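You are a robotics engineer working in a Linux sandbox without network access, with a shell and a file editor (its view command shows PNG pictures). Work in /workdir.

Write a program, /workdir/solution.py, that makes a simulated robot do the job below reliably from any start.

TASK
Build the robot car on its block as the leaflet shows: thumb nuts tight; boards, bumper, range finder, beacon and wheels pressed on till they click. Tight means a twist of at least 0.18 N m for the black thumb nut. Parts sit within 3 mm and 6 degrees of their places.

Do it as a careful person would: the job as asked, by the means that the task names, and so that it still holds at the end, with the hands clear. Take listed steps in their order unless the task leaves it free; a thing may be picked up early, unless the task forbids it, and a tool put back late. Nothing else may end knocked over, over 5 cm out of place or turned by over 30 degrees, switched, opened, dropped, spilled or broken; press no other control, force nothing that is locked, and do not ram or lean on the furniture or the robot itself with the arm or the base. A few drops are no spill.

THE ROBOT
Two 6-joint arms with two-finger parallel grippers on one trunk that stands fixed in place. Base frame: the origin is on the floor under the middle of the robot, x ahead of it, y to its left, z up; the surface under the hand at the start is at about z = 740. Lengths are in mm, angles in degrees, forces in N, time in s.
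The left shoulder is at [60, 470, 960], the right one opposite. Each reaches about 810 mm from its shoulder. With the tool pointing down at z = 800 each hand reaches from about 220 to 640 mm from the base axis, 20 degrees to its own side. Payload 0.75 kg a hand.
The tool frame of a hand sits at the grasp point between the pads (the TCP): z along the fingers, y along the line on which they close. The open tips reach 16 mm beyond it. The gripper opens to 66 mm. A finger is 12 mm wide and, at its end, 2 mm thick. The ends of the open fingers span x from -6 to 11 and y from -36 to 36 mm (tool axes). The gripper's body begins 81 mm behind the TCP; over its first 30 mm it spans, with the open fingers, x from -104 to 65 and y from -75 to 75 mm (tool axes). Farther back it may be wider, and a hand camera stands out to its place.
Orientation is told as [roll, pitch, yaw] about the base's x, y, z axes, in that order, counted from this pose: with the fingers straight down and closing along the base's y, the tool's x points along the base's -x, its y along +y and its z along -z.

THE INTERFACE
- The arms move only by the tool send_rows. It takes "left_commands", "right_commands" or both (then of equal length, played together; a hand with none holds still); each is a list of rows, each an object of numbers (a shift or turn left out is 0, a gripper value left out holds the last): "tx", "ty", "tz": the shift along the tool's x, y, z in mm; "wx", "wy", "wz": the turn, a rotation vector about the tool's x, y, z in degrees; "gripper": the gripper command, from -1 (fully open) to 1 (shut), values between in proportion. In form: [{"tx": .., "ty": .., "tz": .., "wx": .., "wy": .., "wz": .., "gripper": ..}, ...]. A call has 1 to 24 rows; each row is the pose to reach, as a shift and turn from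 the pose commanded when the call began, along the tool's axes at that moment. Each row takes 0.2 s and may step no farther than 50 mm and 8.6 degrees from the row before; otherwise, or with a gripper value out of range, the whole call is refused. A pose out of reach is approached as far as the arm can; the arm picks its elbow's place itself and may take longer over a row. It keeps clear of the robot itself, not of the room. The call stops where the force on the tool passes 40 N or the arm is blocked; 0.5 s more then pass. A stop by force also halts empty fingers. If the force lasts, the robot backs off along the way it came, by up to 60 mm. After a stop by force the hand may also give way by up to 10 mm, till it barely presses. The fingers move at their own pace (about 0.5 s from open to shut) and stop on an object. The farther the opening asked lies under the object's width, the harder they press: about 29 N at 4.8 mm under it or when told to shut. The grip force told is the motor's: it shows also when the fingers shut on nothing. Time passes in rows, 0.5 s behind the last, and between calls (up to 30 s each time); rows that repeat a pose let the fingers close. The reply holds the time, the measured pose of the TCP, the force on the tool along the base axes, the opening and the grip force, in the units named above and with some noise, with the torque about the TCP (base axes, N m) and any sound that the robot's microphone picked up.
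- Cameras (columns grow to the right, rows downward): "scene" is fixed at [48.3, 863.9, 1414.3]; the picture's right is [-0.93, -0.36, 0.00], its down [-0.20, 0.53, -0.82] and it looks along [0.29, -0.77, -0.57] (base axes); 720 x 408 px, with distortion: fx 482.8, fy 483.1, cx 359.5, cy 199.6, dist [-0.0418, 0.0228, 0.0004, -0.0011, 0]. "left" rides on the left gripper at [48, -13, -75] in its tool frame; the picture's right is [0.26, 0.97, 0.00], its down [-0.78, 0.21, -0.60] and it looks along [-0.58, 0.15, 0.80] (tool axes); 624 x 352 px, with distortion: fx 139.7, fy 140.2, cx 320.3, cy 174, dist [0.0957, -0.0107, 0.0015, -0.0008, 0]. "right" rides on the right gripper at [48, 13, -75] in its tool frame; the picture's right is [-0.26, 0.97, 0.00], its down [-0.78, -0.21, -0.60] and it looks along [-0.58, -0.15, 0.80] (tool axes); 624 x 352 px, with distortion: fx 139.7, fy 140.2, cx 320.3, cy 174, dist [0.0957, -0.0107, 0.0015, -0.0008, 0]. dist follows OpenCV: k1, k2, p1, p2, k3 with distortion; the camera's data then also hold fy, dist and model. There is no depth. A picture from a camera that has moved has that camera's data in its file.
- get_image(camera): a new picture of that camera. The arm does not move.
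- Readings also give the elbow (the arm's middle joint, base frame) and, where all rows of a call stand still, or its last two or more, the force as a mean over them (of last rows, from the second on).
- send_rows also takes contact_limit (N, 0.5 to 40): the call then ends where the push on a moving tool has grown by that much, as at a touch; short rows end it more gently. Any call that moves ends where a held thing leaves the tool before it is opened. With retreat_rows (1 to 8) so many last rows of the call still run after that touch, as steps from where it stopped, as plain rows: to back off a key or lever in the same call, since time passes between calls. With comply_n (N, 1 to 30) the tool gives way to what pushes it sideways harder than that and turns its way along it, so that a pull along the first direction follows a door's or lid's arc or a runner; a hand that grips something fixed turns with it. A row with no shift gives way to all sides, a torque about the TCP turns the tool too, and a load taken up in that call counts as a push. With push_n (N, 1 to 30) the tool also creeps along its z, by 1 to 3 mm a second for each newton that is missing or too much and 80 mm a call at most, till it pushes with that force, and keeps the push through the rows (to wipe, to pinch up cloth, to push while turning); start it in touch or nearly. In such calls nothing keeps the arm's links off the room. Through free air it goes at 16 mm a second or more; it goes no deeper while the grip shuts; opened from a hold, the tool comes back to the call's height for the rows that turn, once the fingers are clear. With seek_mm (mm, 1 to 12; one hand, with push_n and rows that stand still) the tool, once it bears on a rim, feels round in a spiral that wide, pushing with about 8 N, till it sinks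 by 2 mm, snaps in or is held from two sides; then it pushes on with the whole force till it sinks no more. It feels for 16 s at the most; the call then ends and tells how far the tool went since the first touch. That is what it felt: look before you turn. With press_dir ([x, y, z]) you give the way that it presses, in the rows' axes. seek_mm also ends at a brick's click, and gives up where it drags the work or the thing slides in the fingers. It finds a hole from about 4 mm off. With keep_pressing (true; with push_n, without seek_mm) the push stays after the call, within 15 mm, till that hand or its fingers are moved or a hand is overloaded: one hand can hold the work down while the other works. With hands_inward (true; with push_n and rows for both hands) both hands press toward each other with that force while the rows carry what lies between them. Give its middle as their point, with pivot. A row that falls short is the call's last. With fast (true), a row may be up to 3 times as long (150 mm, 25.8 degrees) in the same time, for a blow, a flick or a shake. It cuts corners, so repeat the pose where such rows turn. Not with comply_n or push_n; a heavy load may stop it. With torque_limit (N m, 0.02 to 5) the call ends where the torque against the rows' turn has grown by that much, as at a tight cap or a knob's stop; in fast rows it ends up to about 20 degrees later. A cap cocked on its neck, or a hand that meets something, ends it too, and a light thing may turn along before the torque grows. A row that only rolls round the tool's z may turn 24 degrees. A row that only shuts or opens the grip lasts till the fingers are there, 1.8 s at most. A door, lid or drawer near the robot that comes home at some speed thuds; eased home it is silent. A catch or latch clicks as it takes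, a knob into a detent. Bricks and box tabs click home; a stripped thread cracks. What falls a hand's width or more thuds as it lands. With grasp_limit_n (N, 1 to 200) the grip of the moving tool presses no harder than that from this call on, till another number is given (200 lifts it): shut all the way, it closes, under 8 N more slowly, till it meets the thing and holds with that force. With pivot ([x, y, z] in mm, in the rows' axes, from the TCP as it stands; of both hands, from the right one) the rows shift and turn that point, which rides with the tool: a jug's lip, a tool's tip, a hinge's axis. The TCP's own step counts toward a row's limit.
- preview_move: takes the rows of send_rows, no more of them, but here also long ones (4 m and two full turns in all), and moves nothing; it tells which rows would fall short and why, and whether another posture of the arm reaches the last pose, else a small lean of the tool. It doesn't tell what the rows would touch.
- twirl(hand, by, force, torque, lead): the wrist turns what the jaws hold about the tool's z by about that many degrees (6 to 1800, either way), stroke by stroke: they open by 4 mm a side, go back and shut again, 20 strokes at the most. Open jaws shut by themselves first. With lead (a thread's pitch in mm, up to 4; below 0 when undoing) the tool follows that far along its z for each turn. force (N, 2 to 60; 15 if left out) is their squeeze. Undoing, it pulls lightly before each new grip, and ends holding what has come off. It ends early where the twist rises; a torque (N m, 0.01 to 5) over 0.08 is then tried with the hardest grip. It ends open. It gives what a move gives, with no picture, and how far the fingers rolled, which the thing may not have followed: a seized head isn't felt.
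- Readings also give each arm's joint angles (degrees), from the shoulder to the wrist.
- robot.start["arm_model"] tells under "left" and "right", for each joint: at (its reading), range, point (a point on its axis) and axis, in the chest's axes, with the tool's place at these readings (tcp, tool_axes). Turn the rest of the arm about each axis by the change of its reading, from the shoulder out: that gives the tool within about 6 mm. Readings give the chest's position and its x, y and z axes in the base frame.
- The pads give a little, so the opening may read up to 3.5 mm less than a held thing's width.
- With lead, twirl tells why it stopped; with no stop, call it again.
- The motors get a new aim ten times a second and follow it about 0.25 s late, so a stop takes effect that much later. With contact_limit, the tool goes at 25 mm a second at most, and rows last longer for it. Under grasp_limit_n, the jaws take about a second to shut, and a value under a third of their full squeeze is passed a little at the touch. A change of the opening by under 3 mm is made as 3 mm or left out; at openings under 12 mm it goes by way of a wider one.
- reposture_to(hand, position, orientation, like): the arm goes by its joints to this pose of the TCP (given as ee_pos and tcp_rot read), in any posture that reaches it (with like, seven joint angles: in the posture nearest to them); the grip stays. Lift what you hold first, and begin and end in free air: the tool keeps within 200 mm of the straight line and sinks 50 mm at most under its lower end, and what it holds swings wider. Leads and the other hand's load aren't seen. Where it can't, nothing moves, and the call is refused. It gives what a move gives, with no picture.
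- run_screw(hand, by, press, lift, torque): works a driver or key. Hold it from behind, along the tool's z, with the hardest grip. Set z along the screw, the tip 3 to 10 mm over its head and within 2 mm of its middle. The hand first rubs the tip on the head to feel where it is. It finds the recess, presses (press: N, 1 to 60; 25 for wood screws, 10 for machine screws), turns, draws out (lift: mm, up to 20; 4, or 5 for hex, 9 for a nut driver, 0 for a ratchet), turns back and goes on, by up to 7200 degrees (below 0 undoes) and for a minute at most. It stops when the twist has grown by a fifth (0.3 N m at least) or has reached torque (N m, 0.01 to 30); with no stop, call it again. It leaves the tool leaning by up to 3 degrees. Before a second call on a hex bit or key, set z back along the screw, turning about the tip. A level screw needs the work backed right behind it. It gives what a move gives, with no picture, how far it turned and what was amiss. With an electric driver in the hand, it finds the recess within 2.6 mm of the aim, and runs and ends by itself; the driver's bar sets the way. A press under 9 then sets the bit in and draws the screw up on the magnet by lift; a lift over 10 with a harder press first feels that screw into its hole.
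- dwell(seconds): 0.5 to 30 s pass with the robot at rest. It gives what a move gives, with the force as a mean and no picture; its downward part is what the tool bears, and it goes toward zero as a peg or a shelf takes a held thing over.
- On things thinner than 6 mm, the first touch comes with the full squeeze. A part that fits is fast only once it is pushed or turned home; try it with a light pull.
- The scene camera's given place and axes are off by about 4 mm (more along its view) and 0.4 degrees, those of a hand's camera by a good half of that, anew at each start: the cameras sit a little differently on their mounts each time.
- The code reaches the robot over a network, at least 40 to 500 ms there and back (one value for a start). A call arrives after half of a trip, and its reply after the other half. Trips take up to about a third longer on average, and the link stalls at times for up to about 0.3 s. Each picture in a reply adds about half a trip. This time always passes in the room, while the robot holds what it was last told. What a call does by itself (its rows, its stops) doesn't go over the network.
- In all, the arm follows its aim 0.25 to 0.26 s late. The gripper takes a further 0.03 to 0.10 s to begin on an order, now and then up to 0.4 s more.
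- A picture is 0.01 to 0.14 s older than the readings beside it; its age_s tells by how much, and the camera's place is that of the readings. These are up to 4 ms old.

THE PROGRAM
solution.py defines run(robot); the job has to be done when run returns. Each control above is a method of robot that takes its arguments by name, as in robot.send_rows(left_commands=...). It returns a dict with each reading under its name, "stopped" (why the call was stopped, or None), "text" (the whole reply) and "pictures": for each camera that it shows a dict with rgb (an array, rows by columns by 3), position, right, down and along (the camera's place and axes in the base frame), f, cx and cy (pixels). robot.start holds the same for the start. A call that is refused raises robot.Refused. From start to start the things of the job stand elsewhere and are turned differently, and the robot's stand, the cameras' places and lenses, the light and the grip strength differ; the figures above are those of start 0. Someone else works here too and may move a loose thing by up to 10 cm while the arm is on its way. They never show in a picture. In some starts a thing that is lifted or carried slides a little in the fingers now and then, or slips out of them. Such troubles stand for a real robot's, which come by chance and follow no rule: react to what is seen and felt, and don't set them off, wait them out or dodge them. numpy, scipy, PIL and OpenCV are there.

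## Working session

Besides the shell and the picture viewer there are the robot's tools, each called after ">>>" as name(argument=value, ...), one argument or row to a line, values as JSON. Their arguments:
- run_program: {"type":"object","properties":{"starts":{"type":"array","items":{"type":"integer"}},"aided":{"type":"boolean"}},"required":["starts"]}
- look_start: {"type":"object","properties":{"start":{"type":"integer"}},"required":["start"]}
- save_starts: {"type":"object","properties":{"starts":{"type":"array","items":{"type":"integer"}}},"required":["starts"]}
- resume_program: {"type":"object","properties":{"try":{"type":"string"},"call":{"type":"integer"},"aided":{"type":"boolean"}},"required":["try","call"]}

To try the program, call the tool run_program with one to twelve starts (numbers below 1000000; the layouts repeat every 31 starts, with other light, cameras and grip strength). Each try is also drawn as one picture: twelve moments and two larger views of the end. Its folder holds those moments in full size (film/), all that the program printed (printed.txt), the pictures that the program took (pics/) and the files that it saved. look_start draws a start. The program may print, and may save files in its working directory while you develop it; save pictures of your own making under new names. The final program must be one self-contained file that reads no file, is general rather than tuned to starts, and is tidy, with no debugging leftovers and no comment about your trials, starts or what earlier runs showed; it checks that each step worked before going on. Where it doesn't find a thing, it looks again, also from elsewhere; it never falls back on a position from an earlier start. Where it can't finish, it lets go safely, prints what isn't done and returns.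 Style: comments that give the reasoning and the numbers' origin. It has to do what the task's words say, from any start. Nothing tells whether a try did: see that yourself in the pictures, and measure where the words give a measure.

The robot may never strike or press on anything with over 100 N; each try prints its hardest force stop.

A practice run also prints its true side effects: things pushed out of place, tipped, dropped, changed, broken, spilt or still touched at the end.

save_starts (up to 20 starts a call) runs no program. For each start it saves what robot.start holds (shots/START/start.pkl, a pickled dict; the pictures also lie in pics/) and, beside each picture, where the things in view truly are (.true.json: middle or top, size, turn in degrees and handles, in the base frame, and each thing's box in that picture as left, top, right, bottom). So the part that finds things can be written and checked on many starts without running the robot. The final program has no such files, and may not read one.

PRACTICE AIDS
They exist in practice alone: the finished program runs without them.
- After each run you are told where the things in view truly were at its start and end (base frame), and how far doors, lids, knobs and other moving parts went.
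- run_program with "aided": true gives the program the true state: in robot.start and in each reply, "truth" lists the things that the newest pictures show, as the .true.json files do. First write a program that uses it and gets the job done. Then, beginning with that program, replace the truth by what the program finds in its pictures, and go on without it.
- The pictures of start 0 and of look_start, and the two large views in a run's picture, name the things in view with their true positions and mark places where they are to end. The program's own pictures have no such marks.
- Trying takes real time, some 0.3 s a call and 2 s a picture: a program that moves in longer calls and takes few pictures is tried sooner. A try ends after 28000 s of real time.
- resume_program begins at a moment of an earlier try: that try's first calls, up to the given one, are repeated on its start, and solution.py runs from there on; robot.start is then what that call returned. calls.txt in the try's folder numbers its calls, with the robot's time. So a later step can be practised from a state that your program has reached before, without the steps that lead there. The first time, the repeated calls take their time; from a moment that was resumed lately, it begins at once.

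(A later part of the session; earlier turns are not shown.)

```bash
cd /workdir && cat src/i_move.py
```

```text
# ----------------------------------------------------------------------------------------------
# Handling: taking a part up, carrying it and letting it go.
# ----------------------------------------------------------------------------------------------

ROOM = 20.0             # mm kept from everything on a long move; the joints trail by up to half of it
ARC_STEPS = 25          # poses at which that is checked
# So much elbow with the shoulder takes a low hand straight up; the other takes it up and away from the robot.
RAISES = np.array([[0, -1, 0.5, 0, 0, 0], [0, -0.6, -0.7, 0, 0, 0]])
MOVED = 125.0           # mm round its place in which a part is looked for first: it may be moved by 100
# Six-steps in the tool's axes: how a part sits off in the jaws as a rule (it can pivot about y), and how
# it may have slid along the pads or been wrenched round.
IN_GRIP = np.array([0.7, 0.4, 0.5, 0.5, 2, 0.7])
SLIDES = grid(evenly(9, 1.5), [0], evenly(9, 1.5) + 3, [0], evenly(15, 3), [0])
WRENCHES = grid([0], [0], evenly(1.5, 1.5), evenly(9, 1.5), evenly(3, 3), evenly(9, 1.5))
# Six-steps in the room's axes: how a part may have come to lie on a rim.
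SHIFTS = grid(evenly(6, 1.5), evenly(6, 1.5), evenly(7.5, 1.5) + 1.5, [0], [0], [0])
TILTS = grid([0], [0], evenly(3, 1.5), evenly(12, 4), evenly(12, 4), evenly(15, 3))
SHOWS, SURE = 0.55, 0.85      # worth and agreement together: 0.6 to 1.5 for the part itself, up to 0.7 for another


def spokes(wheel, e):
    """Above 0 if a picture speaks for spokes on a wheel's +y side. On their side a ring round the hub is light
    and dark five times: that makes up over half of its changes, and under a fifth on the other side."""
    side = np.sign(apply(inverse(wheel.T), e.view.camera.T[:3, 3])[1])
    ring = apply(wheel.T, np.insert(circle((0, 0), 15, 40), 1, 11 * side, axis=1))
    index, shows = e.pixels(apply(inverse(e.view.camera.T), ring))
    power = np.abs(np.fft.rfft(e.view.image.sum(2).take(index))) ** 2
    return side * shows.all() * (power[5] / (power[2:12].sum() + 1) - 0.35)


def attitudes(part, sieve, lead):
    """How a part may lie that has about this outline: poses to fit from, their spreads, and a little
    extra for the likelier ones, which are on a face."""
    alike = sorted((sieve.near(apply(lead @ G, part.middle), [(lead @ G)[:3, :3]]) for G in part.overturns()),
                   key=lambda variant: -variant[0])
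    lying = [sieve.near(apply(lead, part.middle), [turn(Z * yaw) @ R for yaw in range(0, 360, 15)]) for R in part.rests]
    found = [(T, (4, 4, 4, 8, 8, 8), 0.0) for _, T in alike[:4] + lying[:2]]
    for _, part.T in alike[:8] + lying:
        (R, tilt), centre = part.nearest_rest(), part.centre()
        T, on_table = shifted(part.resting(R), centre * (1, 1, 0)), part.raised() < 8
        if tilt < 35:
            found.append((T, ON_TABLE, 0.05) if on_table else
                         (shifted(T, centre - apply(T, part.middle)), (4, 4, 4, 3, 3, 8), 0.02))
    return found


def arcs(arm, goal, up):
    """Paths on which the joints turn evenly, raised at one end or both, with their heights; the lowest first."""
    t, paths = np.linspace(0, 1, ARC_STEPS), []
    direct = np.linspace(arm.q, arm.joints(goal), ARC_STEPS)
    heights, raised = (np.array([forward(arm.side, q)[2, 3] for q in direct + up * by]) for by in (0, 10))
    for first, last in itertools.product((0, 3, 6, 9, 12, 16, 21, 27, 35), repeat=2):
        waits = np.minimum((first / 25, last / 25), 0.25)
        share = np.interp(t, (waits[0], 1 - waits[1]), (0, 1))
        lift = np.interp(t, (0, 0.3, 0.7, 1), (0, first, last, 0))
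        rise = np.interp(share, t, heights) + lift / 10 * np.interp(share, t, raised - heights)
        path = arm.q + np.outer(share, direct[-1] - arm.q) + np.outer(lift, up)
        paths.append((0.8 * rise.max() + 0.2 * rise.mean(), np.clip(path, *LIMITS)))
    return sorted(paths, key=lambda p: p[0])


def clearly_better(agreement, than):
    return agreement > 1.3 * than + 0.05


class Handler(Bench):
    """Moves the hands and the parts among what is known, and finds again what is lost."""

    def obstacles(self, but=None):
        return [node for node in self.known() + self.unseen if node is not but]

    def use(self, arm):
        """Make room for this arm."""
        for other in self.arms:
            if other is not arm and norm(other.tool.T[:3, 3] - station(other.side, *PARKED)[:3, 3]) > 60:
                self.travel(other, station(other.side, *PARKED))

    def travel(self, arm, goal, width=None):
        """Go to a pose by a low arc that keeps clear."""
        points, obstacles = hand_points(max(arm.width, width or 0))[0][::2], self.obstacles(arm.held)
        if arm.held:
            points = np.vstack([points, apply(arm.held.T, np.vstack([arm.held.corners, arm.held.skin[0]]))])

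        def room(q):
            among_things = clearance(obstacles, apply(arm.true_pose(q), points), 0.0, ROOM)
            return min(among_things, arm.over_platform(q, points) + 8)

        def lack(q):
            """The share of the room that is missing; near the ends little more is wanted than they have."""
            wanted = min([ROOM] + [has - 2 + 0.15 * norm(arm.true_pose(q)[:3, 3] - place) for place, has in ends])
            return (wanted - room(q)) / (max(wanted, 0) + 4)

        ends = [(T[:3, 3], room(arm.joints(T))) for T in (arm.tool.T, goal)]
        best, order = (np.inf, None), list(range(ARC_STEPS))
        for up in RAISES:
            for height, path in arcs(arm, goal, up):
                cost = height / 1200            # a tenth of the room is worth 120 mm of height
                for k in order:
                    if (cost := max(cost, height / 1200 + lack(path[k]))) >= best[0]:
                        order.sort(key=lambda other: abs(other - k))      # the next arc may well fail there too
                        break
                best = min(best, (cost, path), key=lambda b: b[0])
            if (missing := max(map(lack, best[1]))) < 0.15:
                break
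        note("travel", arm.side, missing, room(max(best[1], key=lack)), up[2], arm.tool.T[:3, 3].round(), goal[:3, 3].round()) if missing > 0.15 or up[2] < 0 else None
        if missing > 0.85:                      # that is all of ROOM
            raise Failed(f"the {arm.side} arm has no clear way")
        self.check(arm, arm.follow(best[1], width=width))

    def check(self, arm, stopped):
        if arm.held and arm.width < 5:
            raise Failed(f"the {arm.held.name} fell out of the jaws")
        if stopped:
            raise Failed(f"the {arm.side} arm was stopped ({stopped})")

    def go(self, arm, goal, pace=0.4, free=True):
        self.check(arm, arm.follow(arm.line(goal), pace, free=free))

    # Looking.

    def scene(self, arm, part):
        return self.with_last(part) + arm.fingers

    def inspect(self, arm, part, reaches=(6, 3), view=None):
        """Fit the tool and this part to a picture. Returns how well the part agrees."""
        view = view or arm.view()
        wanted = [node for node in self.car() + [self.studs] if node is not part] + [part]
        before, was = arm.tool.T, part.T  # dev
        agreement = arm.sight(view, self.scene(arm, part), [part], wanted, reaches)
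        debug(self, arm, view, self.scene(arm, part), part, agreement, before, was)
        return agreement[part][0]

    def jostle(self, part, views, nodes):
        """Fit a part that may lie askew on something, near where it is taken to be."""
        for view, steps in itertools.product(views[:1], (SHIFTS, TILTS)):
            snap(view, nodes, [part], part, steps @ adjoint(inverse(part.world()) @ pose(part.centre())).T, 20)
        part.expect((2, 2, 2, 4, 4, 4), pose(part.centre()))
        return fit(views, nodes, [part], [part], (6, 4, 3))[part][0]

    def around(self, place, radius, pitch=4):
        cells = lattice((-radius, radius), (-radius, radius), pitch)
        return cells[np.linalg.norm(cells, axis=1) <= radius] + (*place[:2], 0)

    def still_there(self, arm, part, view):
        """Whether no other place near by suits the part clearly better than the one remembered."""
        evidence = [Evidence(view, self.with_last(part)[:-1], arm.fingers)]
        remembered, places = part.T, self.around(part.centre(), MOVED) + Z * part.raised()
        stayed = self.fit_on_table(part, remembered, evidence, (12, 6, 3))
        there = part.T
        _, T = self.guess(part, evidence, places, remembered[:3, :3])
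        moved, part.T = (0, there) if T is None else self.judge(part, T, evidence)
        shift, angle = part.off(there)
        note("there?", part.name, stayed, "else", moved, shift, angle)
        part.T = there
        return stayed > AGREES / 2 and (moved < max(AGREES, 1.25 * stayed) or (shift < 4 and angle < 10))

    def glances(self, stops):
        """Where a hand is stopped on its way, its picture is still worth having."""
        evidence = []
        for arm, T in stops:
            with contextlib.suppress(Failed):
                self.use(arm)
                self.travel(arm, T, FULLY_OPEN)
            evidence.append(self.glance(arm))
        return evidence

    def round_about(self, place, away, spins):
        """Views of a place from several sides, by the nearer arm as far as it can."""
        return [(arm, T) for arm in sorted(self.arms, key=lambda a: norm(SHOULDERS[a.side] - place))
                for T in self.viewpoints(arm, place, away, spins, beside=60)][:len(spins)]

    def close_looks(self, part, place):
        return self.glances(self.round_about(place, 20 + part.radius, (-135, -45, 45, 135)))

    def leads(self, part, evidence, spots):
        """Poses over these spots of the table, on it or on something, where something unknown shows."""
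        spots = spots[(spots[:, 0] > TABLE_AREA[0][0])]
        cells = np.vstack([spots + Z * (TABLE_TOP + z) for z in range(6, 140, 6)])
        cells = cells[oddness(evidence, cells) > 0.6]
        room = np.min([distance(node.solids, apply(inverse(node.world()), cells))
                       for node in self.known() if node is not self.leaflet], 0)
        cells = cells[(room > 2) & (room < part.radius)]
        return Sieve(evidence, part).leads(cells) if len(cells) else []

    def audit(self, evidence):
        """Count as lost the loose parts that don't show where they were: what falls may knock another
        part away, and come to lie in its place."""
        for part in [part for part in self.parts if part.found and not part.fitted]:
            remembered, points = part.T, apply(part.T, part.skin[0])
            views = [e.view for e in evidence if e.pixels(apply(inverse(e.view.camera.T), points))[1].mean() > 0.15]
            views.sort(key=lambda view: norm(view.camera.T[:3, 3] - part.centre()))
            odd = oddness(evidence, points)
            if odd.sum() > 0.3 * np.count_nonzero(odd):
                part.expect(ON_TABLE, pose(part.centre()))
                agreement, count = fit(views[:3], self.with_last(part), [part], [part], (5, 3))[part]
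                part.T, part.found = remembered, agreement > AGREES or count < 30
                note("STRAYED", part.name, agreement, count) if not part.found else None
        for e in evidence:
            e.explain(self.known())

    def look_for(self, part):
        """Look round the place where a part was last, then over the whole table, and closely at
        what may be the part."""
        part.attach(None)
        part.found, part.votes, tried = False, 0.0, []
        place = part.centre() * (1, 1, 0) + Z * (TABLE_TOP + 20)
        for stops, spots in ((self.round_about(place, 170, (-120, 0, 120)), self.around(place, 1.5 * MOVED, 6)),
                             ([(arm, station(arm.side, *s)) for arm in self.arms for s in SURVEY],
                              lattice(*TABLE_AREA, 6) + Y * self.chassis.T[1, 3])):
            evidence = self.glances(stops)
            self.audit(evidence)
            most, best = len(tried) + 3, (0, None, None)
            for T in self.leads(part, evidence, spots):
                lead = apply(T, part.middle)
                if best[0] < SURE and len(tried) < most and all(norm(lead - other) > 30 for other in tried):
                    tried.append(lead)
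                    best = max(best, self.examine(part, lead), key=lambda b: b[0])
            if best[0] > 0:
                part.T, part.found = part.levelled(best[1]), True
                self.tell_ends(part, best[2], self.with_last(part))
                note("lies", part.name, part.found, best[0], part.centre().round(), part.T[2, :3].round(2), part.raised())
                return
        raise Failed(f"the {part.name} can't be found")

    def round_up(self, parts):
        """Look for those of these parts that are missing: they would be obstacles that aren't known."""
        for part in parts:
            if not part.found:
                with contextlib.suppress(Failed):
                    self.look_for(part)

    def examine(self, part, place):
        """Look at a place from four sides. Returns how well the part suits what is there (0 if it doesn't,
        or another lost part does clearly better), its pose and the views."""
        close = self.close_looks(part, place)
        score, T = self.suits(part, close, place)
        rivals = (self.suits(other, close, place)[0] for other in self.parts if not other.found and other is not part)
        if score and any(rival > score + 0.15 for rival in rivals):
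            note("RIVAL", part.name, score)
            score = 0
        return score, T, [e.view for e in close]

    def suits(self, part, close, place):
        """The best score and pose of a part at a place. Turned over, it may look much the same; then
        it is rather taken to have its old side up."""
        views, sieve, last, best = [e.view for e in close], Sieve(close, part), part.T, (0, None)
        for lead in self.leads(part, close, self.around(place, 25))[:1]:
            for part.T, spread, likely in attitudes(part, sieve, lead):
                part.expect(spread, pose(part.centre()))
                agreement = fit(views, self.with_last(part), [part], [part], (8, 5, 3))[part][0]
                worth = sieve.worth(part.T[None, :3, :3], part.centre()[None])[0]
                gap = clearance(self.known(), apply(part.T, np.vstack([part.corners, part.skin[0]])))
                likely += part.T[2, :3] @ (0.04 * last[2, :3] + 0.01 * Z) - 0.04 * np.clip(abs(gap) - 1.5, 0, 6)
                note("examine", part.name, worth, agreement, likely, part.centre().round(), part.T[2, :3].round(1)) if worth + agreement + likely > best[0] - 0.1 else None
                if agreement > AGREES / 2 and worth + agreement > SHOWS and abs(gap) < 8:
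                    best = max(best, (worth + agreement + likely, part.T), key=lambda b: b[0])
        part.T = last
        return best

    def tell_ends(self, part, views, nodes):
        """Weigh the details that tell a part from itself half turned. Returns whether it was taken rightly."""
        if part.alike is not None and part.votes < np.inf:
            part.votes += sum(rather(view, nodes, part, part.T @ part.alike) for view in views)
            note("FLIP" if part.votes < 0 else "votes", part.votes / 1e4)
        if part.votes < 0:
            part.T, part.votes = part.T @ part.alike, -part.votes
            return False
        return True

    def face_out(self, wheel):
        """Look squarely at the sides of a wheel, and tell its pose so that its spokes will face outward."""
        def size(stop):
            """How large its +y side shows: 1 if squarely from 100 mm."""
            eye = apply(inverse(wheel.T) @ stop[1], stop[0].camera.T[:3, 3])
            return 100 * eye[1] / (eye @ eye)

        stops = sorted(((arm, T) for arm in self.arms for beside in (0, 100) for T in
                        self.viewpoints(arm, wheel.centre(), 25, range(0, 360, 30), beside=beside)), key=size)
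        evidence = self.glances([stop for stop in stops[:1] + stops[-1:] if abs(size(stop)) > 0.2])
        wheel.expect(ON_TABLE, pose(wheel.centre()))
        fit([e.view for e in evidence], self.with_last(wheel), [wheel], [wheel], (5, 3))
        note("spokes", np.array([spokes(wheel, e) * wheel.out[1] for e in evidence]))
        if sum(spokes(wheel, e) for e in evidence) * wheel.out[1] < -0.1:      # as a rule it stands the right way round
            wheel.T = wheel.T @ overturn(0)
        wheel.votes = np.inf

    def watch(self, arm, share=1.0):
        """See how the held part sits in the jaws. One picture hardly tells how far it has gone along the
        camera's view, so a slide is rather taken to go the way of its weight."""
        part, pinch = arm.held, arm.tool.T @ pose(PINCH)
        if part.grip.rough:
            return
        view, nodes, was = arm.view(), self.scene(arm, part), part.T
        play = IN_GRIP + (0, 0, 0, part.grip.slant / 3, 0, 0)
        part.expect(play, pinch)
        (still, points), moved = fit([view], nodes, [part], [part], (5, 3))[part], []
        for steps, looser in ((SLIDES, (1.5, 1, 2, 1, 3, 1)), (WRENCHES, (1, 1, 1, 4, 1, 3))):
            part.T, shifts = was, steps[:, :3] @ pinch[:3, :3].T
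            odds = 1 - 0.025 * np.linalg.norm(shifts[:, :2], axis=1) - 0.005 * np.abs(shifts[:, 2])
            snap(view, nodes, [part], part, steps @ adjoint(inverse(part.world()) @ pinch).T, 28, odds)
            part.expect(play * looser, pinch)
            moved.append((fit([view], nodes, [part], [part], (8, 5, 3))[part][0], part.T))
        agreement, part.T = max(moved, key=lambda m: m[0])
        if (agreement - still) * np.sqrt(points) <= 1.8:       # the looser fit gains up to 1.3 by chance
            part.T = was
        note("SLID", part.name, still, np.array([m[0] for m in moved]), step_of(inverse(pose(PINCH)) @ part.T @ inverse(was) @ pose(PINCH)), arm.width) if part.T is not was else None
        part.expect(play * share, pinch)
        if self.inspect(arm, part, (5, 3), view) < AGREES / 2:
            raise Failed(f"the {part.name} doesn't show where it should be in the jaws")

    # Gripping and letting go.

    def approach(self, leg):
        """Bring the hand over the part and look. Returns whether it lies the way round that was planned for."""
        arm, part = leg.arm, leg.part
        part.T = leg.start
        self.use(arm)
        self.travel(arm, backed(part.T @ leg.grip.T, STANDOFF), leg.grip.opening)
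        view = arm.view()
        if not self.still_there(arm, part, view):
            raise Failed(f"the {part.name} isn't where it was")
        part.expect(ON_TABLE, pose(part.centre()))
        self.inspect(arm, part, view=view)
        return self.tell_ends(part, [view], self.scene(arm, part))

    def pick(self, arm, part, grip):
        self.go(arm, backed(part.T @ grip.T, 16))
        part.expect((1.5, 1.5, 0.3, 0.2, 0.2, 2), pose(part.centre()))
        if self.inspect(arm, part) < AGREES / 2:
            raise Failed(f"the {part.name} isn't where it was")
        arm.settle(backed(part.T @ grip.T, 16), (1, 1, 3), PINCH, 3)
        arm.settle(part.T @ grip.T, (1.2, 1.2, 1.0), PINCH, 4)
        note("gripping", part.name, arm.miss(part.T @ grip.T, PINCH))
        if part is self.deck:                 # the tips go down on it, to get all the height of the guides
            self.go(arm, shifted(part.T @ grip.T, -Z * 3), 0.2, free=False)
        arm.grip(0)
        note("width", arm.width, grip.width)
        if not (7 if grip.rough else grip.width - 5.7) < arm.width < grip.width + 2.3:      # the pads give by 1.7
            raise Failed(f"the jaws didn't get the {part.name}")
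        lift = LIFT if part.raised() < 30 else max(LIFT, part.entry + HOVER)      # off the car, clear of its stud
        # The jaws have centred it and turned it square to themselves.
        six = step_of(inverse(arm.tool.T) @ part.T @ grip.T) * (1, 0, 1, 0, 1, 0)
        part.T, part.parent, part.grip, arm.held = step(six) @ inverse(grip.shut), arm.tool, grip, part
        self.go(arm, shifted(arm.tool.T, Z * lift))
        self.watch(arm)

    def holding(self, arm, T):
        """The tool's pose at which the held part has the pose T."""
        return T @ inverse(arm.held.T)

    def has_room(self, arm, T):
        """Whether the hand can put the part there as it really holds it."""
        tool = self.holding(arm, T)
        room = clearance(self.obstacles(arm.held), apply(tool, hand_points(arm.width)[0]))
        note("room", room, arm.joints(tool)) if room < 0.5 or arm.slack(tool) < 0.7 else None
        return arm.slack(tool) > 0.1 and room > -1.5

    def let_go(self, arm, opening, parent=None):
        """The arm eases off first, or it would spring away and take the part along."""
        arm.relax()
        if arm.held:
            arm.held.attach(parent)
        arm.held = None
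        arm.grip(opening)
        arm.follow(arm.line(backed(arm.tool.T, STANDOFF)), 0.4)

    def set_down(self, arm, T):
        part = arm.held
        self.travel(arm, self.holding(arm, shifted(T, Z * LIFT)))
        self.watch(arm)
        self.go(arm, self.holding(arm, shifted(T, -Z * 1.5)), 0.25, free=False)
        self.let_go(arm, max(arm.width + 14, part.grip.opening))
        part.T, part.found = T, not part.grip.rough
        if part.found:
            part.expect(ON_TABLE, pose(part.centre()))
            self.inspect(arm, part, (8, 5, 3))
```

```bash
cd /workdir && cat src/e_arm.py && sed -n 120,200p dev/lib.py
```

```text
# ----------------------------------------------------------------------------------------------
# An arm. Its joints are: waist, shoulder, elbow, forearm roll, wrist pitch, tool roll.
# ----------------------------------------------------------------------------------------------

SHOULDERS = {"left": np.array([60.0, 470.0, 960.0]), "right": np.array([60.0, -470.0, 960.0])}
UPPER_ARM, FOREARM, HAND, BEND = 305.85, 300.0, 199.7, 11.23      # from robot.start["arm_model"]
DOWN = np.diag([-1.0, 1.0, -1.0])                                 # the tool at roll, pitch, yaw 0
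# Just inside the joints' ranges. The elbow also keeps off the stretched arm and the wrist pitch off
# zero, where the robot would be free to flip the posture.
LOWEST, HIGHEST = np.array([-170, -95, 24, -168, 20, -168]), np.array([170, 69.5, 170, 168, 120, 168])
LIMITS = LOWEST - 4, HIGHEST + (4, 0.7, 4, 4, 4, 4)      # for corrections and retreats, which aren't planned
JOINT_PACE = np.array([7, 4.5, 8, 12, 12, 16])      # degrees a row; faster moves trip the force stop
ROW_SHIFT, ROW_TURN, MOST_ROWS = 45.0, 7.7, 24      # 90 % of what a row may step
# By how many degrees each joint usually trails its aim, measured in free air: by its sag, and by
# its friction against the way it went. At the shoulder both grow with the arm's reach.
LAG = np.array([[0, 0.11], [-1.3, 0.91], [-0.36, 0.36], [0, 0.26], [-0.05, 0.17], [0, 0.2]])
LAG_SPREAD = np.array([[0.02, 0.02], [0.12, 0.08], [0.08, 0.08], [0.15, 0.07], [0.12, 0.05], [0.08, 0.06]])
SCATTER = np.array([0.45, 0.45, 0.45, 0.12, 0.12, 0.12])      # of where the tool comes to rest
STIFFNESS = np.array([43, 265, 227, 10.4, 37, 10.4])          # N m per radian
FULLY_OPEN = 66.0
PLATFORM = (182, 878)       # x and z of its front edge, with the room that preview_move asks for


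def links(side, q):
    """A point on each joint's axis, the axes, and the tool's pose."""
    waist = turn(Z * q[0])
    upper, fore = waist @ turn(Y * (q[1] + BEND)), waist @ turn(Y * (q[1] + q[2]))
    rolled = fore @ turn(Z * q[3])
    R = rolled @ turn(Y * q[4]) @ turn(Z * q[5])
    shoulder = SHOULDERS[side]
    elbow = shoulder + UPPER_ARM * upper[:, 2]
    wrist = elbow + FOREARM * fore[:, 2]
    return (np.array([shoulder, shoulder, elbow, wrist, wrist, wrist]),
            np.array([Z, waist[:, 1], waist[:, 1], fore[:, 2], rolled[:, 1], R[:, 2]]),
            pose(wrist + HAND * R[:, 2], R))


def forward(side, q):
    return links(side, q)[2]


def backward(side, T, straightest=BEND):
    """The joint angles of a tool pose, or of an array of them, with the elbow up. If the elbow would
    have to be straighter than this, the tool falls short."""
    x, y, z = np.moveaxis(T[..., :3, 3] - HAND * T[..., :3, 2] - SHOULDERS[side], -1, 0)
    cosine = (x * x + y * y + z * z - UPPER_ARM ** 2 - FOREARM ** 2) / (2 * UPPER_ARM * FOREARM)
    elbow = np.arccos(np.clip(cosine, -1, np.cos(np.radians(straightest - BEND))))
    upper = np.arctan2(np.hypot(x, y), z) - np.arctan2(FOREARM * np.sin(elbow), UPPER_ARM + FOREARM * np.cos(elbow))
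    waist = np.arctan2(y, x)
    cw, sw, cp, sp = np.cos(waist), np.sin(waist), np.cos(upper + elbow), np.sin(upper + elbow)
    forearm = (cw * cp, sw * cp, -sp), (-sw, cw, 0 * cw), (cw * sp, sw * sp, cp)
    under, beside, along = (np.stack(axis, -1) for axis in forearm)
    tool = np.einsum("...i,...ij->j...", along, T[..., :3, :3])
    roll = np.arctan2((beside * T[..., :3, 2]).sum(-1), (under * T[..., :3, 2]).sum(-1))
    q = np.stack([waist, upper, elbow, roll, np.arccos(np.clip(tool[2], -1, 1)), np.arctan2(tool[1], -tool[0])], -1)
    return np.degrees(q) + (0, -BEND, BEND, 0, 0, 0)


def twists(side, q):
    """The six-step of the tool per degree of each joint, as columns."""
    points, axes, T = links(side, q)
    return np.r_[(np.radians(np.cross(axes, T[:3, 3] - points)) @ T[:3, :3]).T, (axes @ T[:3, :3]).T]


def leaning(side, position, lean=0.0, spin=0.0):
    """A tool pose whose fingers point down and, by lean, away from the shoulder."""
    away = heading(np.array(position) - SHOULDERS[side])
    return pose(position, turn(Z * away) @ turn(Y * -lean) @ DOWN @ turn(Z * spin))


def camera_pose(picture):
    u, _, v = np.linalg.svd(np.array([picture["right"], picture["down"], picture["along"]], float).T)
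    return pose(picture["position"], u @ v)


class Failed(Exception):
    """A step didn't work, for the reason given."""


class Arm:
    """Moves the true tool, not the one that the motors tell of.

    A Kalman filter learns the difference from every picture. Its state is: an offset of each
    joint, a shift of the base, a fixed step at the tool (the camera's mount) and a step that only
    holds near the present posture. A second filter learns each joint's sag and friction, so that
    a move can be aimed beyond its goal by just what the joint will stay behind.
    """

    LOCAL = np.array([0.4, 0.4, 0.4, 0.1, 0.1, 0.1])      # what joint offsets leave unexplained
    UNKNOWN = np.r_[[4, 2, 2, 2, 2, 2], [30, 30, 6], [1, 1, 1, 0.3, 0.3, 0.3], LOCAL]

    def __init__(self, robot, side):
        self.robot, self.side = robot, side
        self.forget()
        self.lag, self.lag_covariance = LAG.ravel().copy(), np.diag(LAG_SPREAD.ravel() ** 2)
        self.tool = Node("tool", np.eye(4))
        self.fingers = [Node("finger", np.eye(4), finger_model(s), self.tool) for s in SIDES]
        self.q, self.balance, self.blur, self.clicks = None, np.ones(3), 1.1, 0
        self.read(robot.start)
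        self.aim, self.held = self.q.copy(), None
        self.told_mount = inverse(forward(side, self.q)) @ camera_pose(robot.start["pictures"][side])
        self.camera = Node("camera", self.told_mount, parent=self.tool)

    # What the readings mean.

    def forget(self):
        self.error, self.covariance = np.zeros(21), np.diag(self.UNKNOWN ** 2)

    def true_pose(self, q):
        e = self.error
        return shifted(forward(self.side, q + e[:6]), e[6:9]) @ step(e[9:15] + e[15:])

    def joints(self, T):
        """The readings at which the true tool has the pose T."""
        e = self.error
        return backward(self.side, pose(-e[6:9]) @ T @ inverse(step(e[9:15] + e[15:])), LIMITS[0][2] + e[2]) - e[:6]

    def slack(self, T):
        """By how many degrees the joints keep off their limits at this pose."""
        q = self.joints(T)
        return np.minimum(q - LIMITS[0], LIMITS[1] - q).min()

    def over_platform(self, q, points):
        """How far these points of the tool keep from the arms' platform, as the robot reckons it."""
        return (apply(forward(self.side, q), points)[:, ::2] - PLATFORM).max(1).min()

    def call(self, control, **arguments):
        try:
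            reply = getattr(self.robot, control)(**arguments)
        except self.robot.Refused as refusal:
            raise Failed(f"{control} was refused ({refusal})") from refusal
        self.clicks += any(line.startswith("heard") and "snap" in line for line in reply["text"].splitlines())
        return reply

    def read(self, reply):
        angles = Rotation.from_euler("xyz", reply[self.side + "_tcp_rot"], degrees=True)
        self.reply, self.width = reply, reply[self.side + "_grip_width"]
        self.stand(backward(self.side, pose(reply[self.side + "_ee_pos"], angles.as_matrix() @ DOWN)), self.width)

    def stand(self, q, width):
        """Put the nodes where they are at these readings. The local error fades over 40 degrees."""
        if self.q is not None:
            kept = np.r_[np.ones(15), np.full(6, np.exp(-norm(q - self.q) / 40))]
            self.error *= kept
            self.covariance = self.covariance * np.outer(kept, kept) + np.diag((1 - kept ** 2) * self.UNKNOWN ** 2)
        self.q, self.tool.T = q, self.true_pose(q)
        for s, finger in zip(SIDES, self.fingers):
            finger.T = flat(0, s * width / 2, 0)

    def look(self):
        picture = self.call("get_image", camera=self.side)["pictures"][self.side]
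        self.stand(backward(self.side, camera_pose(picture) @ inverse(self.told_mount)), self.width)
        return picture

    def view(self, picture=None):
        return View(picture or self.look(), self.camera, self.balance, self.blur)

    def sight(self, view, nodes, free, wanted, reaches=(6, 3), guess=None):
        """Fit a picture with the tool free too, and learn from where the tool turns out to be."""
        before = self.true_pose(self.q)
        J = np.c_[twists(self.side, self.q + self.error[:6]), np.r_[before[:3, :3].T, np.zeros((3, 3))],
                  np.eye(6), np.eye(6)]
        S = J @ self.covariance @ J.T
        self.tool.expected, self.tool.covariance = before, S
        self.tool.T = before if guess is None else guess
        agreement = fit([view], nodes, [self.tool] + free, wanted, reaches)
        gain = self.covariance @ J.T @ np.linalg.inv(S)
        self.covariance = self.covariance - gain @ (S - self.tool.covariance) @ gain.T
        for _ in range(3):
            self.error = self.error + gain @ step_of(inverse(self.true_pose(self.q)) @ self.tool.T)
        return agreement

    # Moving.

    def balanced(self):
        """The aim at which the arm just carries itself where it is."""
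        return self.q + self.trailing(self.q, np.zeros(6)) @ self.lag

    def relax(self):
        """Stop pushing, without moving: the joints' friction holds the arm on either side of this aim."""
        self.send([self.balanced()] * 2)

    def anchor(self, tries=3):
        """Make the commanded pose known again: rows count from it, and no reading tells it.
        Right beside the robot's own body that is refused; then the hand moves off it first."""
        self.aim = self.balanced()
        T = forward(self.side, self.aim)
        angles = Rotation.from_matrix(T[:3, :3] @ DOWN).as_euler("xyz", degrees=True)
        try:
            self.read(self.call("reposture_to", hand=self.side, position=T[:3, 3].tolist(), orientation=angles.tolist(),
                                like=list(map(float, self.reply[self.side + "_joint angles"]))))
        except Failed:
            if tries == 1:
                raise
            away = dict(zip(("tx", "ty", "tz"), ((8, 0, 12) @ T[:3, :3]).tolist()))
            self.read(self.call("send_rows", **{self.side + "_commands": [away, away]}))
            self.anchor(tries - 1)

    def rows(self, a, b):
        """How many rows the tool needs between two sets of joint angles."""
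        six = step_of(inverse(forward(self.side, a)) @ forward(self.side, b))
        return max(norm(six[:3]) / ROW_SHIFT, norm(six[3:]) / ROW_TURN)

    def halves(self, a, b):
        """The aims that lead from a to b, with each step halved till it is 96 % of a row at most."""
        return [b] if self.rows(a, b) < 1.07 else self.halves(a, (a + b) / 2) + self.halves((a + b) / 2, b)

    def send(self, aims, width=None, **options):
        """Send joint aims as rows. Returns why the robot stopped, or None."""
        aims = [q for a, b in zip([self.aim, *aims], aims) for q in self.halves(a, b)]
        for first in range(0, len(aims), MOST_ROWS):
            part, origin = aims[first:first + MOST_ROWS], inverse(forward(self.side, self.aim))
            rows = [dict(zip(("tx", "ty", "tz", "wx", "wy", "wz"), step_of(origin @ forward(self.side, q)).tolist()))
                    for q in part]
            if width is not None:
                for row in rows:
                    row["gripper"] = float(np.clip(1 - 2 * width / FULLY_OPEN, -1, 1))
            self.read(self.call("send_rows", **{self.side + "_commands": rows}, **options))
            self.aim = np.array(part[-1])
            if stopped := self.reply["stopped"] or ("out of reach" if "out of reach" in self.reply["text"] else None):
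                self.anchor()
                return stopped
        return None

    def follow(self, path, pace=1.0, width=None, free=True, **options):
        """Run through a list of joint readings, easing in and out. In free air, learn from the end."""
        path = np.vstack([path[0], np.clip(path[1:], *LIMITS)])
        rows = [max(self.rows(a, b), *np.abs(b - a) / JOINT_PACE, 1e-6) for a, b in zip(path, path[1:])]
        times = np.r_[0, np.cumsum(rows)] / (0.9 * pace)
        count = int(np.ceil(times[-1] + min(2.5, 1.5 * times[-1])))
        speed = np.minimum(3, np.minimum(np.arange(1, count + 1), np.arange(count, 0, -1)))
        at = np.cumsum(speed) / speed.sum() * times[-1]
        aims, last, way = [] if width is None else [self.aim], self.q, np.zeros(6)      # the jaws move first
        ahead = self.aim - self.q
        for q in np.array([np.interp(at, times, joint) for joint in path.T]).T:
            moves = np.abs(q - last) > 0.04
            way = np.where(moves, np.sign(q - last), way)
            ahead = np.where(moves, self.trailing(q, way) @ self.lag, ahead)
            last = np.where(moves, q, last)
            aims.append(np.minimum(last + ahead, HIGHEST + (6, 0.3, 6, 6, 5, 6)))
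        travel = norm((path[-1] - path[0])[:5])
        self.lag_covariance += np.diag((LAG_SPREAD * (1, 0.4)).ravel() ** 2) * (0.01 + travel / 100)
        stopped = self.send(aims + aims[-1:], width, **options)
        if free and not stopped:
            self.learn_lag(way)
        return stopped

    def learn_lag(self, way):
        """Each joint that has moved now trails its aim by its sag and half its dead band."""
        moved = np.nonzero(way)[0]
        H = self.trailing(self.q, way)[moved]
        to_joints = np.linalg.inv(twists(self.side, self.q))[moved] * SCATTER
        S = H @ self.lag_covariance @ H.T + to_joints @ to_joints.T + np.eye(len(moved)) * 0.06 ** 2
        gain = self.lag_covariance @ H.T @ np.linalg.inv(S)
        surprise = (self.aim - self.q)[moved] - H @ self.lag
        if surprise @ np.linalg.solve(S, surprise) < 25:          # else something was touched
            self.lag += gain @ surprise
            self.lag_covariance -= gain @ H @ self.lag_covariance

    def trailing(self, q, way):
        """The matrix that turns the lag's twelve numbers into degrees at each joint."""
        points, _, T = links(self.side, q)
        masses = np.array([points[2], points[3], T[:3, 3] - 130 * T[:3, 2]]) - points[0]
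        lever = (masses @ turn(Z * q[0])[:, 0]) @ (0.6, 0.55, 1.0) / 1000      # 1 near the full reach
        rows = np.c_[np.ones(6), way]
        rows[1] *= lever, 0.17 + 0.83 * lever
        return block_diag(*rows)

    def motions(self, q, point):
        """The shift of a point of the room that rides with the tool, and the turn, per degree of each joint."""
        points, axes, _ = links(self.side, q + self.error[:6])
        return np.r_[np.radians(np.cross(axes, point - self.error[6:9] - points)).T, axes.T]

    def bearing(self, q, point, force):
        """How far beyond q the joints have to aim for the tool to push with a force at a point."""
        return np.degrees(np.degrees(self.motions(q, point)[:3].T @ force / 1000) / STIFFNESS)

    def arc(self, goal, start=None):
        """The path on which all joints turn evenly."""
        return np.linspace(self.q if start is None else self.joints(start), self.joints(goal), 16)

    def line(self, goal, start=None):
        """The path on which the tool goes straight."""
        start = self.true_pose(self.q) if start is None else start
        six = step_of(inverse(start) @ goal)
        return np.array([self.joints(start @ step(six * share)) for share in np.linspace(0, 1, 12)])

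    def miss(self, goal, point=(0, 0, 0)):
        """How far a point of the tool is from where it would be at the goal, in the room's axes."""
        return apply(goal, point) - apply(self.tool.T, point)

    def settle(self, goal, tolerance=(0.3, 0.3, 0.6), point=(0, 0, 0), tries=6, free=True):
        for _ in range(tries):
            if norm(self.miss(goal, point) / tolerance) < 1 and norm(turn_of(inverse(goal) @ self.tool.T)) < 0.7:
                return True
            if self.follow(self.line(goal), 0.4, free=free):
                return False
        return norm(self.miss(goal, point) / tolerance) < 1

    def grip(self, width, **options):
        return self.send([self.aim], width, **options)
```

```bash
cd /workdir && ls runs/062_start37 | head -30 && grep -n "" runs/062_start37/notes.txt | sed -n '/leg short/,$p' | cut -c1-190 | head -90; cat dev/harness.py | head -90
```

```text
calls.txt
cp111.pkl
cp151.pkl
cp213.pkl
cp237.pkl
cp259.pkl
cp47.pkl
cp66.pkl
cp90.pkl
film
film.png
log.txt
moves.pkl
notes.txt
ov0049.jpg
ov0051.jpg
ov0056.jpg
ov0058.jpg
ov0060.jpg
ov0066.jpg
ov0069.jpg
ov0071.jpg
ov0077.jpg
ov0079.jpg
ov0081.jpg
ov0090.jpg
ov0094.jpg
ov0096.jpg
ov0100.jpg
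ov0103.jpg
145:leg short spacer right 13.20 False lean [18, 18] [0.  0.  7.5] slant 0 
146:there? short spacer 0.50 else 0.51 0.09 0.01
147:  #262 see 0.48/50 block 0.48 tool [-0.1 0.1 0.4 0.0 0.1 -0.0] part [0.1 -0.2 -0.0 0.0 0.0 -0.0]
148:  #264 see 0.39/55 block 0.50 tool [0.0 -0.2 0.0 -0.0 -0.0 0.0] part [-0.1 0.0 0.0 -0.0 0.0 0.0]
149:gripping short spacer [-0.39  0.28  0.76]
150:width 14.90 15.60
151:  #269 see 0.51/54 block 0.42 tool [0.8 0.6 -0.5 -0.0 0.0 -0.1] part [-0.6 0.0 0.3 0.0 -0.3 -0.0]
152:  #271 see 0.65/51 block 0.86 tool [0.0 -0.0 -0.0 0.0 -0.0 0.0] part [-0.1 -0.1 -0.1 -0.0 0.0 -0.0]
153:  #276 see 0.63/46 block 0.76 tool [-0.3 0.1 -0.2 0.0 -0.0 -0.0] part [0.2 0.1 -0.0 0.0 0.0 -1.5]
154:leg short spacer left 8.69 True lean [42, 42] [0.  0.  7.5] slant 0 
155:there? short spacer 0.62 else 0.62 0.14 0.01
156:  #279 see 0.57/42 block 0.57 tool [0.4 0.3 0.2 0.0 -0.0 -0.0] part [-1.1 0.2 -0.0 0.0 -0.0 1.1]
157:  #281 see 0.59/46 block 0.54 tool [0.0 -0.4 0.1 -0.0 -0.0 -0.0] part [0.3 -0.2 -0.1 0.0 0.0 0.1]
158:gripping short spacer [-0.39 -0.66 -0.67]
159:width 14.40 15.60
160:  #286 see 0.57/39 block 0.59 tool [0.3 -0.0 0.0 0.0 -0.0 -0.0] part [0.1 0.0 -0.0 0.0 0.3 -0.0]
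161:  #288 see 0.56/39 motor 0.38 tool [0.4 -0.3 -0.4 -0.0 0.0 -0.0] part [-0.0 0.0 -0.1 -0.0 -0.0 -0.0]
162:  #290 see 0.54/41 motor 0.34 tool [-0.1 -0.1 0.0 -0.0 -0.0 -0.0] part [-0.0 0.0 -0.1 -0.0 -0.0 0.0]
163:peck [0 0 0] [-0.1  -0.97 28.66]
164:peck [0 0 0] [ 0.98 -2.15 29.61]
165:peck [1.02 0.59 0.  ] [-0.1  -0.29 23.85]
166:lowered 4.45
167:TROUBLE the left arm was stopped (stopped in row 6 (left hand): the force on the tool passed its limit at 40 N (the readings are from after the stop); the commanded pose is now the measu
168:TROUBLE in withdrawing the left arm was stopped (stopped in row 3 (left hand): the force on the tool passed its limit at 40 N (the readings are from after the stop); the commanded pose i
169:examine short spacer 0.51 0.18 -0.05 [636.  68. 817.] [-0.1  0.   1. ]
170:examine short spacer 0.59 0.26 -0.03 [635.  67. 819.] [ 0.1 -0.   1. ]
171:examine short spacer 0.59 0.26 -0.02 [635.  68. 819.] [-0.  -0.1  1. ]
172:examine short spacer 0.60 0.26 -0.01 [634.  67. 819.] [ 0.1 -0.   1. ]
173:lies short spacer True 0.85 [634.  67. 819.] [ 0.07 -0.    1.  ] 72.00
174:leg short spacer left 12.25 True lean [43, 42] [0.  0.  7.5] slant 0 
175:there? short spacer 0.47 else 0.47 0.70 8.12
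176:  #324 see 0.53/34 cell  0.09 tool [0.5 -0.7 -0.1 0.1 0.0 0.0] part [1.2 1.0 0.1 -0.0 -0.0 0.5]
177:  #326 see 0.30/43 cell  0.07 tool [-0.0 -0.2 0.0 0.0 0.0 -0.0] part [-0.7 -0.6 0.0 0.0 -0.0 0.0]
178:gripping short spacer [-0.63 -0.69  0.29]
179:width 13.90 15.60
180:  #332 see 0.65/38 motor 0.06 tool [-0.0 -0.3 -0.2 0.0 0.0 0.0] part [-0.4 -0.1 0.6 0.0 -1.1 0.0]
181:  #334 see 0.72/35 motor 0.05 tool [-0.4 0.1 -0.0 0.0 -0.0 0.0] part [-0.0 -0.0 0.1 0.0 -0.1 0.0]
182:  #336 see 0.68/35 motor 0.06 tool [-0.1 -0.0 0.1 0.0 -0.0 0.0] part [-0.0 -0.0 0.0 0.0 -0.0 0.0]
183:peck [0 0 0] [ 1.69 -0.34 23.42]
184:lowered 10.09
185:peck [0 0 0] [-0.13 -1.32 24.93]
186:lowered 20.63
187:peck [1.02 0.59 0.  ] [ 1.15 -1.59 25.76]
188:lowered 21.05
189:  #349 see 0.75/36 motor 0.03 tool [0.1 -0.3 -0.1 0.0 0.0 -0.0] part [-0.0 -0.0 0.0 0.0 -0.0 0.0]
190:peck [-1.02 -0.59  0.  ] [ 1.21 -1.93 26.43]
191:peck [0.   1.18 0.  ] [ 1.84 -0.32 27.2 ]
192:peck [-0.   -1.18  0.  ] [ 1.09 -1.56 26.72]
193:  #359 see 0.70/36 motor 0.04 tool [0.2 -0.3 0.0 0.0 0.0 -0.0] part [-0.0 -0.0 0.0 0.0 -0.0 0.0]
194:peck [-1.02  0.59  0.  ] [ 1.83 -0.65 26.9 ]
195:peck [ 1.02 -0.59  0.  ] [ 1.17 -1.87 26.57]
196:peck [0 0 1] [ 1.37 -1.01 26.7 ]
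197:  #369 see 0.71/36 motor 0.04 tool [-0.1 -0.2 -0.1 0.0 -0.0 -0.0] part [0.0 -0.0 -0.0 0.0 -0.0 0.0]
198:peck [ 0  0 -1] [ 0.75 -1.63 26.84]
199:peck [ 2.06  0.6  -1.  ] [ 2.49 -0.97 26.62]
200:peck [-1.8   1.16  0.  ] [ 0.72 -0.63 27.45]
201:  #379 see 0.73/36 motor 0.03 tool [-0.1 -0.1 -0.0 0.0 -0.0 -0.0] part [-0.0 -0.0 0.0 0.0 -0.0 0.0]
202:peck [ 0.31 -2.12  1.  ] [ 2.11 -3.13 25.84]
203:lowered 9.23
204:peck [ 1.4   1.62 -1.  ] [ 3.43  0.25 26.38]
205:peck [-2.14  0.    0.  ] [-2.03 -2.18 27.08]
206:  #390 see 0.74/37 motor 0.04 tool [-0.0 -0.5 -0.0 0.0 0.0 -0.0] part [-0.1 -0.0 0.1 0.0 -0.1 0.0]
207:peck [ 1.4  -1.62  1.  ] [ 1.98 -3.75 25.02]
208:lowered 9.42
209:peck [ 0.31  2.12 -1.  ] [ 0.74 -0.01 27.37]
210:peck [-1.8  -1.16  0.  ] [-1.5  -2.56 26.78]
211:  #401 see 0.10/37 motor 0.06 tool [0.2 0.1 0.1 -0.0 -0.0 -0.0] part [0.0 0.0 -0.0 0.0 -0.0 0.0]
212:peck [ 2.06 -0.6   1.  ] [ 3.73 -0.5  25.28]
213:lowered 11.92
214:peck [-0.89  1.95 -1.  ] [-0.02  0.4  28.09]
215:peck [-0.89 -1.95  0.  ] [-0.43 -4.17 23.67]
216:lowered 19.29
217:TROUBLE the short spacer doesn't go in
218:SLID short spacer 0.13 [0.65 0.15] [ 3.12  0.26  4.34 -0.    4.34 -0.01] 13.90
219:  #414 see 0.64/38 motor 0.08 tool [0.1 0.2 0.0 -0.0 0.0 0.0] part [0.1 -0.0 0.0 -0.0 0.1 -0.0]
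220:  #419 see 0.44/35 cell  0.06 tool [-0.5 -1.8 -0.6 0.2 -0.0 -0.2] part [-5.3 3.2 0.2 -0.0 -0.0 0.3]
221:examine short spacer 0.50 0.12 -0.06 [637.  64. 817.] [-0.1  0.9  0.3]
222:examine short spacer 0.52 0.23 -0.03 [635.  66. 820.] [-0.   0.1  1. ]
223:examine short spacer 0.53 0.23 -0.05 [635.  65. 820.] [0.1 0.  1. ]
224:examine short spacer 0.51 0.23 0.01 [635.  65. 820.] [0. 0. 1.]
225:examine short spacer 0.54 0.23 -0.03 [635.  65. 820.] [ 0. -0.  1.]
226:examine short spacer 0.17 0.05 0.01 [626. 113. 784.] [-0.8  0.5  0.3]
227:examine short spacer 0.21 0.05 0.04 [628. 110. 772.] [ 0.6 -0.1  0.8]
228:examine short spacer 0.20 0.05 0.05 [629. 112. 779.] [-0.2  0.1  1. ]
229:examine short spacer 0.14 0.07 -0.02 [622. 114. 780.] [-0.5  0.7 -0.4]
230:examine short spacer 0.19 0.06 0.02 [631. 109. 772.] [0.1 0.  1. ]
231:examine short spacer 0.09 0.07 -0.04 [622. 114. 781.] [ 1.  -0.1 -0.1]
232:examine short spacer 0.14 0.05 0.02 [623. 111. 786.] [-0.8  0.6 -0. ]
233:examine short spacer 0.20 0.05 0.07 [629. 112. 778.] [-0. -0.  1.]
234:examine short spacer 0.12 0.10 0.02 [622. 113. 779.] [-0.5  0.9 -0. ]
import pickle,time,os,sys
np.set_printoptions(suppress=True,linewidth=220,precision=2)
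class Proxy:
    "counts and logs calls"
    def __init__(s,robot,n=0,verbose=False):
        s.robot,s.n,s.start,s.Refused,s.verbose,s.log=robot,n,robot.start,robot.Refused,verbose,open('log.txt','w')
    def __getattr__(s,name):
        def call(**kw):
            r=getattr(s.robot,name)(**kw);s.n+=1
            a={k:(len(v) if k.endswith('commands') else v) for k,v in kw.items()}
            print('####',s.n,name,a,'\n',r.get('text'),file=s.log,flush=True)
            return r
        return call
def _cls(n): return globals()[n]
def _new(n): c=globals()[n];return c.__new__(c)
class _Named:
    pass
class Saver(pickle.Pickler):
    def persistent_id(s,o):
        if isinstance(o,Proxy): return 'robot'
        if (isinstance(o,type) or callable(o)) and globals().get(getattr(o,'__name__',''),None) is o and getattr(o,'__module__',None)==_cls.__module__: return 'g:'+o.__name__
class Loader(pickle.Unpickler):
    robot=None
    def persistent_load(s,p): return Loader.robot if p=='robot' else globals()[p[2:]]
def dump(o,f):
    with open(f,'wb') as h: Saver(h).dump(o)
def overlay(v,nodes,window=None,s=2,gamma=.75):
    window=window or (0,0,WIDTH,HEIGHT);l,t,r,b=window
    col,near,num,_=draw(v,nodes,window,s)
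    im=cv2.resize(v.image[t:b,l:r],None,fx=s,fy=s,interpolation=cv2.INTER_CUBIC).clip(0,255);im=(255*(im/255)**gamma).astype(np.uint8)
    g=col.sum(2);e=np.zeros(g.shape,bool);e[:,1:]|=np.abs(np.diff(g,axis=1))>14;e[1:]|=np.abs(np.diff(g,axis=0))>14
    im[e]=(0.5*im[e]+0.5*np.array([255,40,255])).astype(np.uint8);return im
def note(*a):
    print(*[f'{x:.2f}' if isinstance(x,(float,np.floating)) else x for x in a],flush=True,file=NOTES)
NOTES=open('notes.txt','a') if 'runs' in os.getcwd() else sys.stdout
SHOW=[0]
def debug(b,arm,view,nodes,part,agreement,before,was):
    n=getattr(arm.robot,'n',0);f=lambda v:'['+' '.join(f'{x:.1f}' for x in v)+']'
    ref=max((x for x in agreement if x is not part),key=lambda x:agreement[x][1])
    note(f'  #{n} see {agreement[part][0]:.2f}/{agreement[part][1]} {ref.name[:5]} {agreement[ref][0]:.2f} tool',f(step_of(inverse(before)@arm.tool.T)),'part',f(step_of(pose(-part.middle)@inverse(was)@part.T@pose(part.middle))))
    pickle.dump(dict(state(b),side=arm.side,part=part.name,image=view.image.astype(np.float16),extra=None),open(f'st{n}.pkl','wb'))
    l,t,r,bb=view.window([part],45)
    if r-l>8 and bb-t>8: cv2.imwrite(f'ov{n:04d}.jpg',overlay(view,nodes,(l,t,r,bb),3 if r-l<170 else 2)[...,::-1])
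def state(b):
    nodes=[b.table,b.chassis,b.block,b.studs,b.leaflet,b.stand]+b.parts;nm=lambda n:None if n is None else n.name if n.name!='tool' else [a.side for a in b.arms if a.tool is n][0]
    plain=lambda o:{k:v for k,v in vars(o).items() if k in('T','found','fitted','votes','error','covariance','lag','lag_covariance','q','aim','width','balance','blur','told_mount','reply','clicked')}
    S=dict(nodes={n.name:(plain(n),nm(n.parent)) for n in nodes},fixed=[n.name for n in b.fixed],unseen=[(n.name,n.T,[s.corners for s in n.solids]) for n in b.unseen[1:]],arms=[(plain(a),a.camera.T,nm(a.held)) for a in b.arms])
    for a in S['arms']: a[0]['reply']={k:v for k,v in a[0]['reply'].items() if k not in('pictures',)}
    return S
def restore(b,S):
    nodes={n.name:n for n in [b.table,b.chassis,b.block,b.studs,b.leaflet,b.stand]+b.parts};nodes.update({a.side:a.tool for a in b.arms});nodes[None]=None
    for k,(d,p) in S['nodes'].items(): d.pop('raised',0);vars(nodes[k]).update(d);nodes[k].parent=nodes[p]
    b.fixed=[nodes[k] for k in S['fixed']];b.unseen+=[Node(n,T,[Solid(c,DARK) for c in cs]) for n,T,cs in S['unseen']]
    for a,(d,C,h) in zip(b.arms,S['arms']): vars(a).update({k:v for k,v in d.items() if not k.startswith('lag') or d['lag'].ndim==1});a.camera.T=C;a.held=nodes[h];a.held and setattr(a.held,'grip',a.held.grips[0]);q=a.q;a.q=None;a.stand(q,a.width)
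def checkpoint(b,what='',extra=None):
    n=b.arms[0].robot.n;S=state(b);S['extra']=extra;pickle.dump(S,open(f'cp{n}.pkl','wb'));note('== checkpoint',n,what)
def resumed(robot,run,n):
    import glob
    S=pickle.load(open(glob.glob(f'/workdir/runs/{run}*/cp{n}.pkl')[0],'rb'))
    robot=Proxy(robot,n);robot.start=pickle.load(open('/workdir/shots/0/start.pkl','rb'));b=Builder(robot);restore(b,S);b.extra=S['extra'];return b
def truth_of(b,name):
    r=max((a.reply for a in b.arms),key=lambda r:r.get('time',0));t=r.get('truth') or []
    return [(x['centre'],x['yaw'],x.get('tilt')) for x in (t['things'] if isinstance(t,dict) else t) if name in x['name']]
_send=Arm.send
def send(a,aims,width=None,**kw):
    q0,a0=a.q.copy(),a.aim.copy();r=_send(a,aims,width,**kw)
    if 'runs' in os.getcwd():
        with open('moves.pkl','ab') as h: pickle.dump(dict(n=a.robot.n,side=a.side,q0=q0,a0=a0,aims=np.array(aims),q=a.q.copy(),lag=a.lag.copy(),F=a.reply[a.side+'_contact_force'],M=a.reply[a.side+'_wrist_torque'],t=a.reply['time'],held=a.held and a.held.name,stopped=r),h)
    return r
Arm.send=send
def moves(run):
    import glob
    o=[];h=open(glob.glob(f'/workdir/runs/{run}*')[0]+'/moves.pkl','rb')
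    try:
        while 1: o.append(pickle.load(h))
    except EOFError: return o
def extra_text(r): return [l for l in r['text'].split('\n') if not l.startswith(('left_','right_','chest','time','left joints','right joints'))]
```

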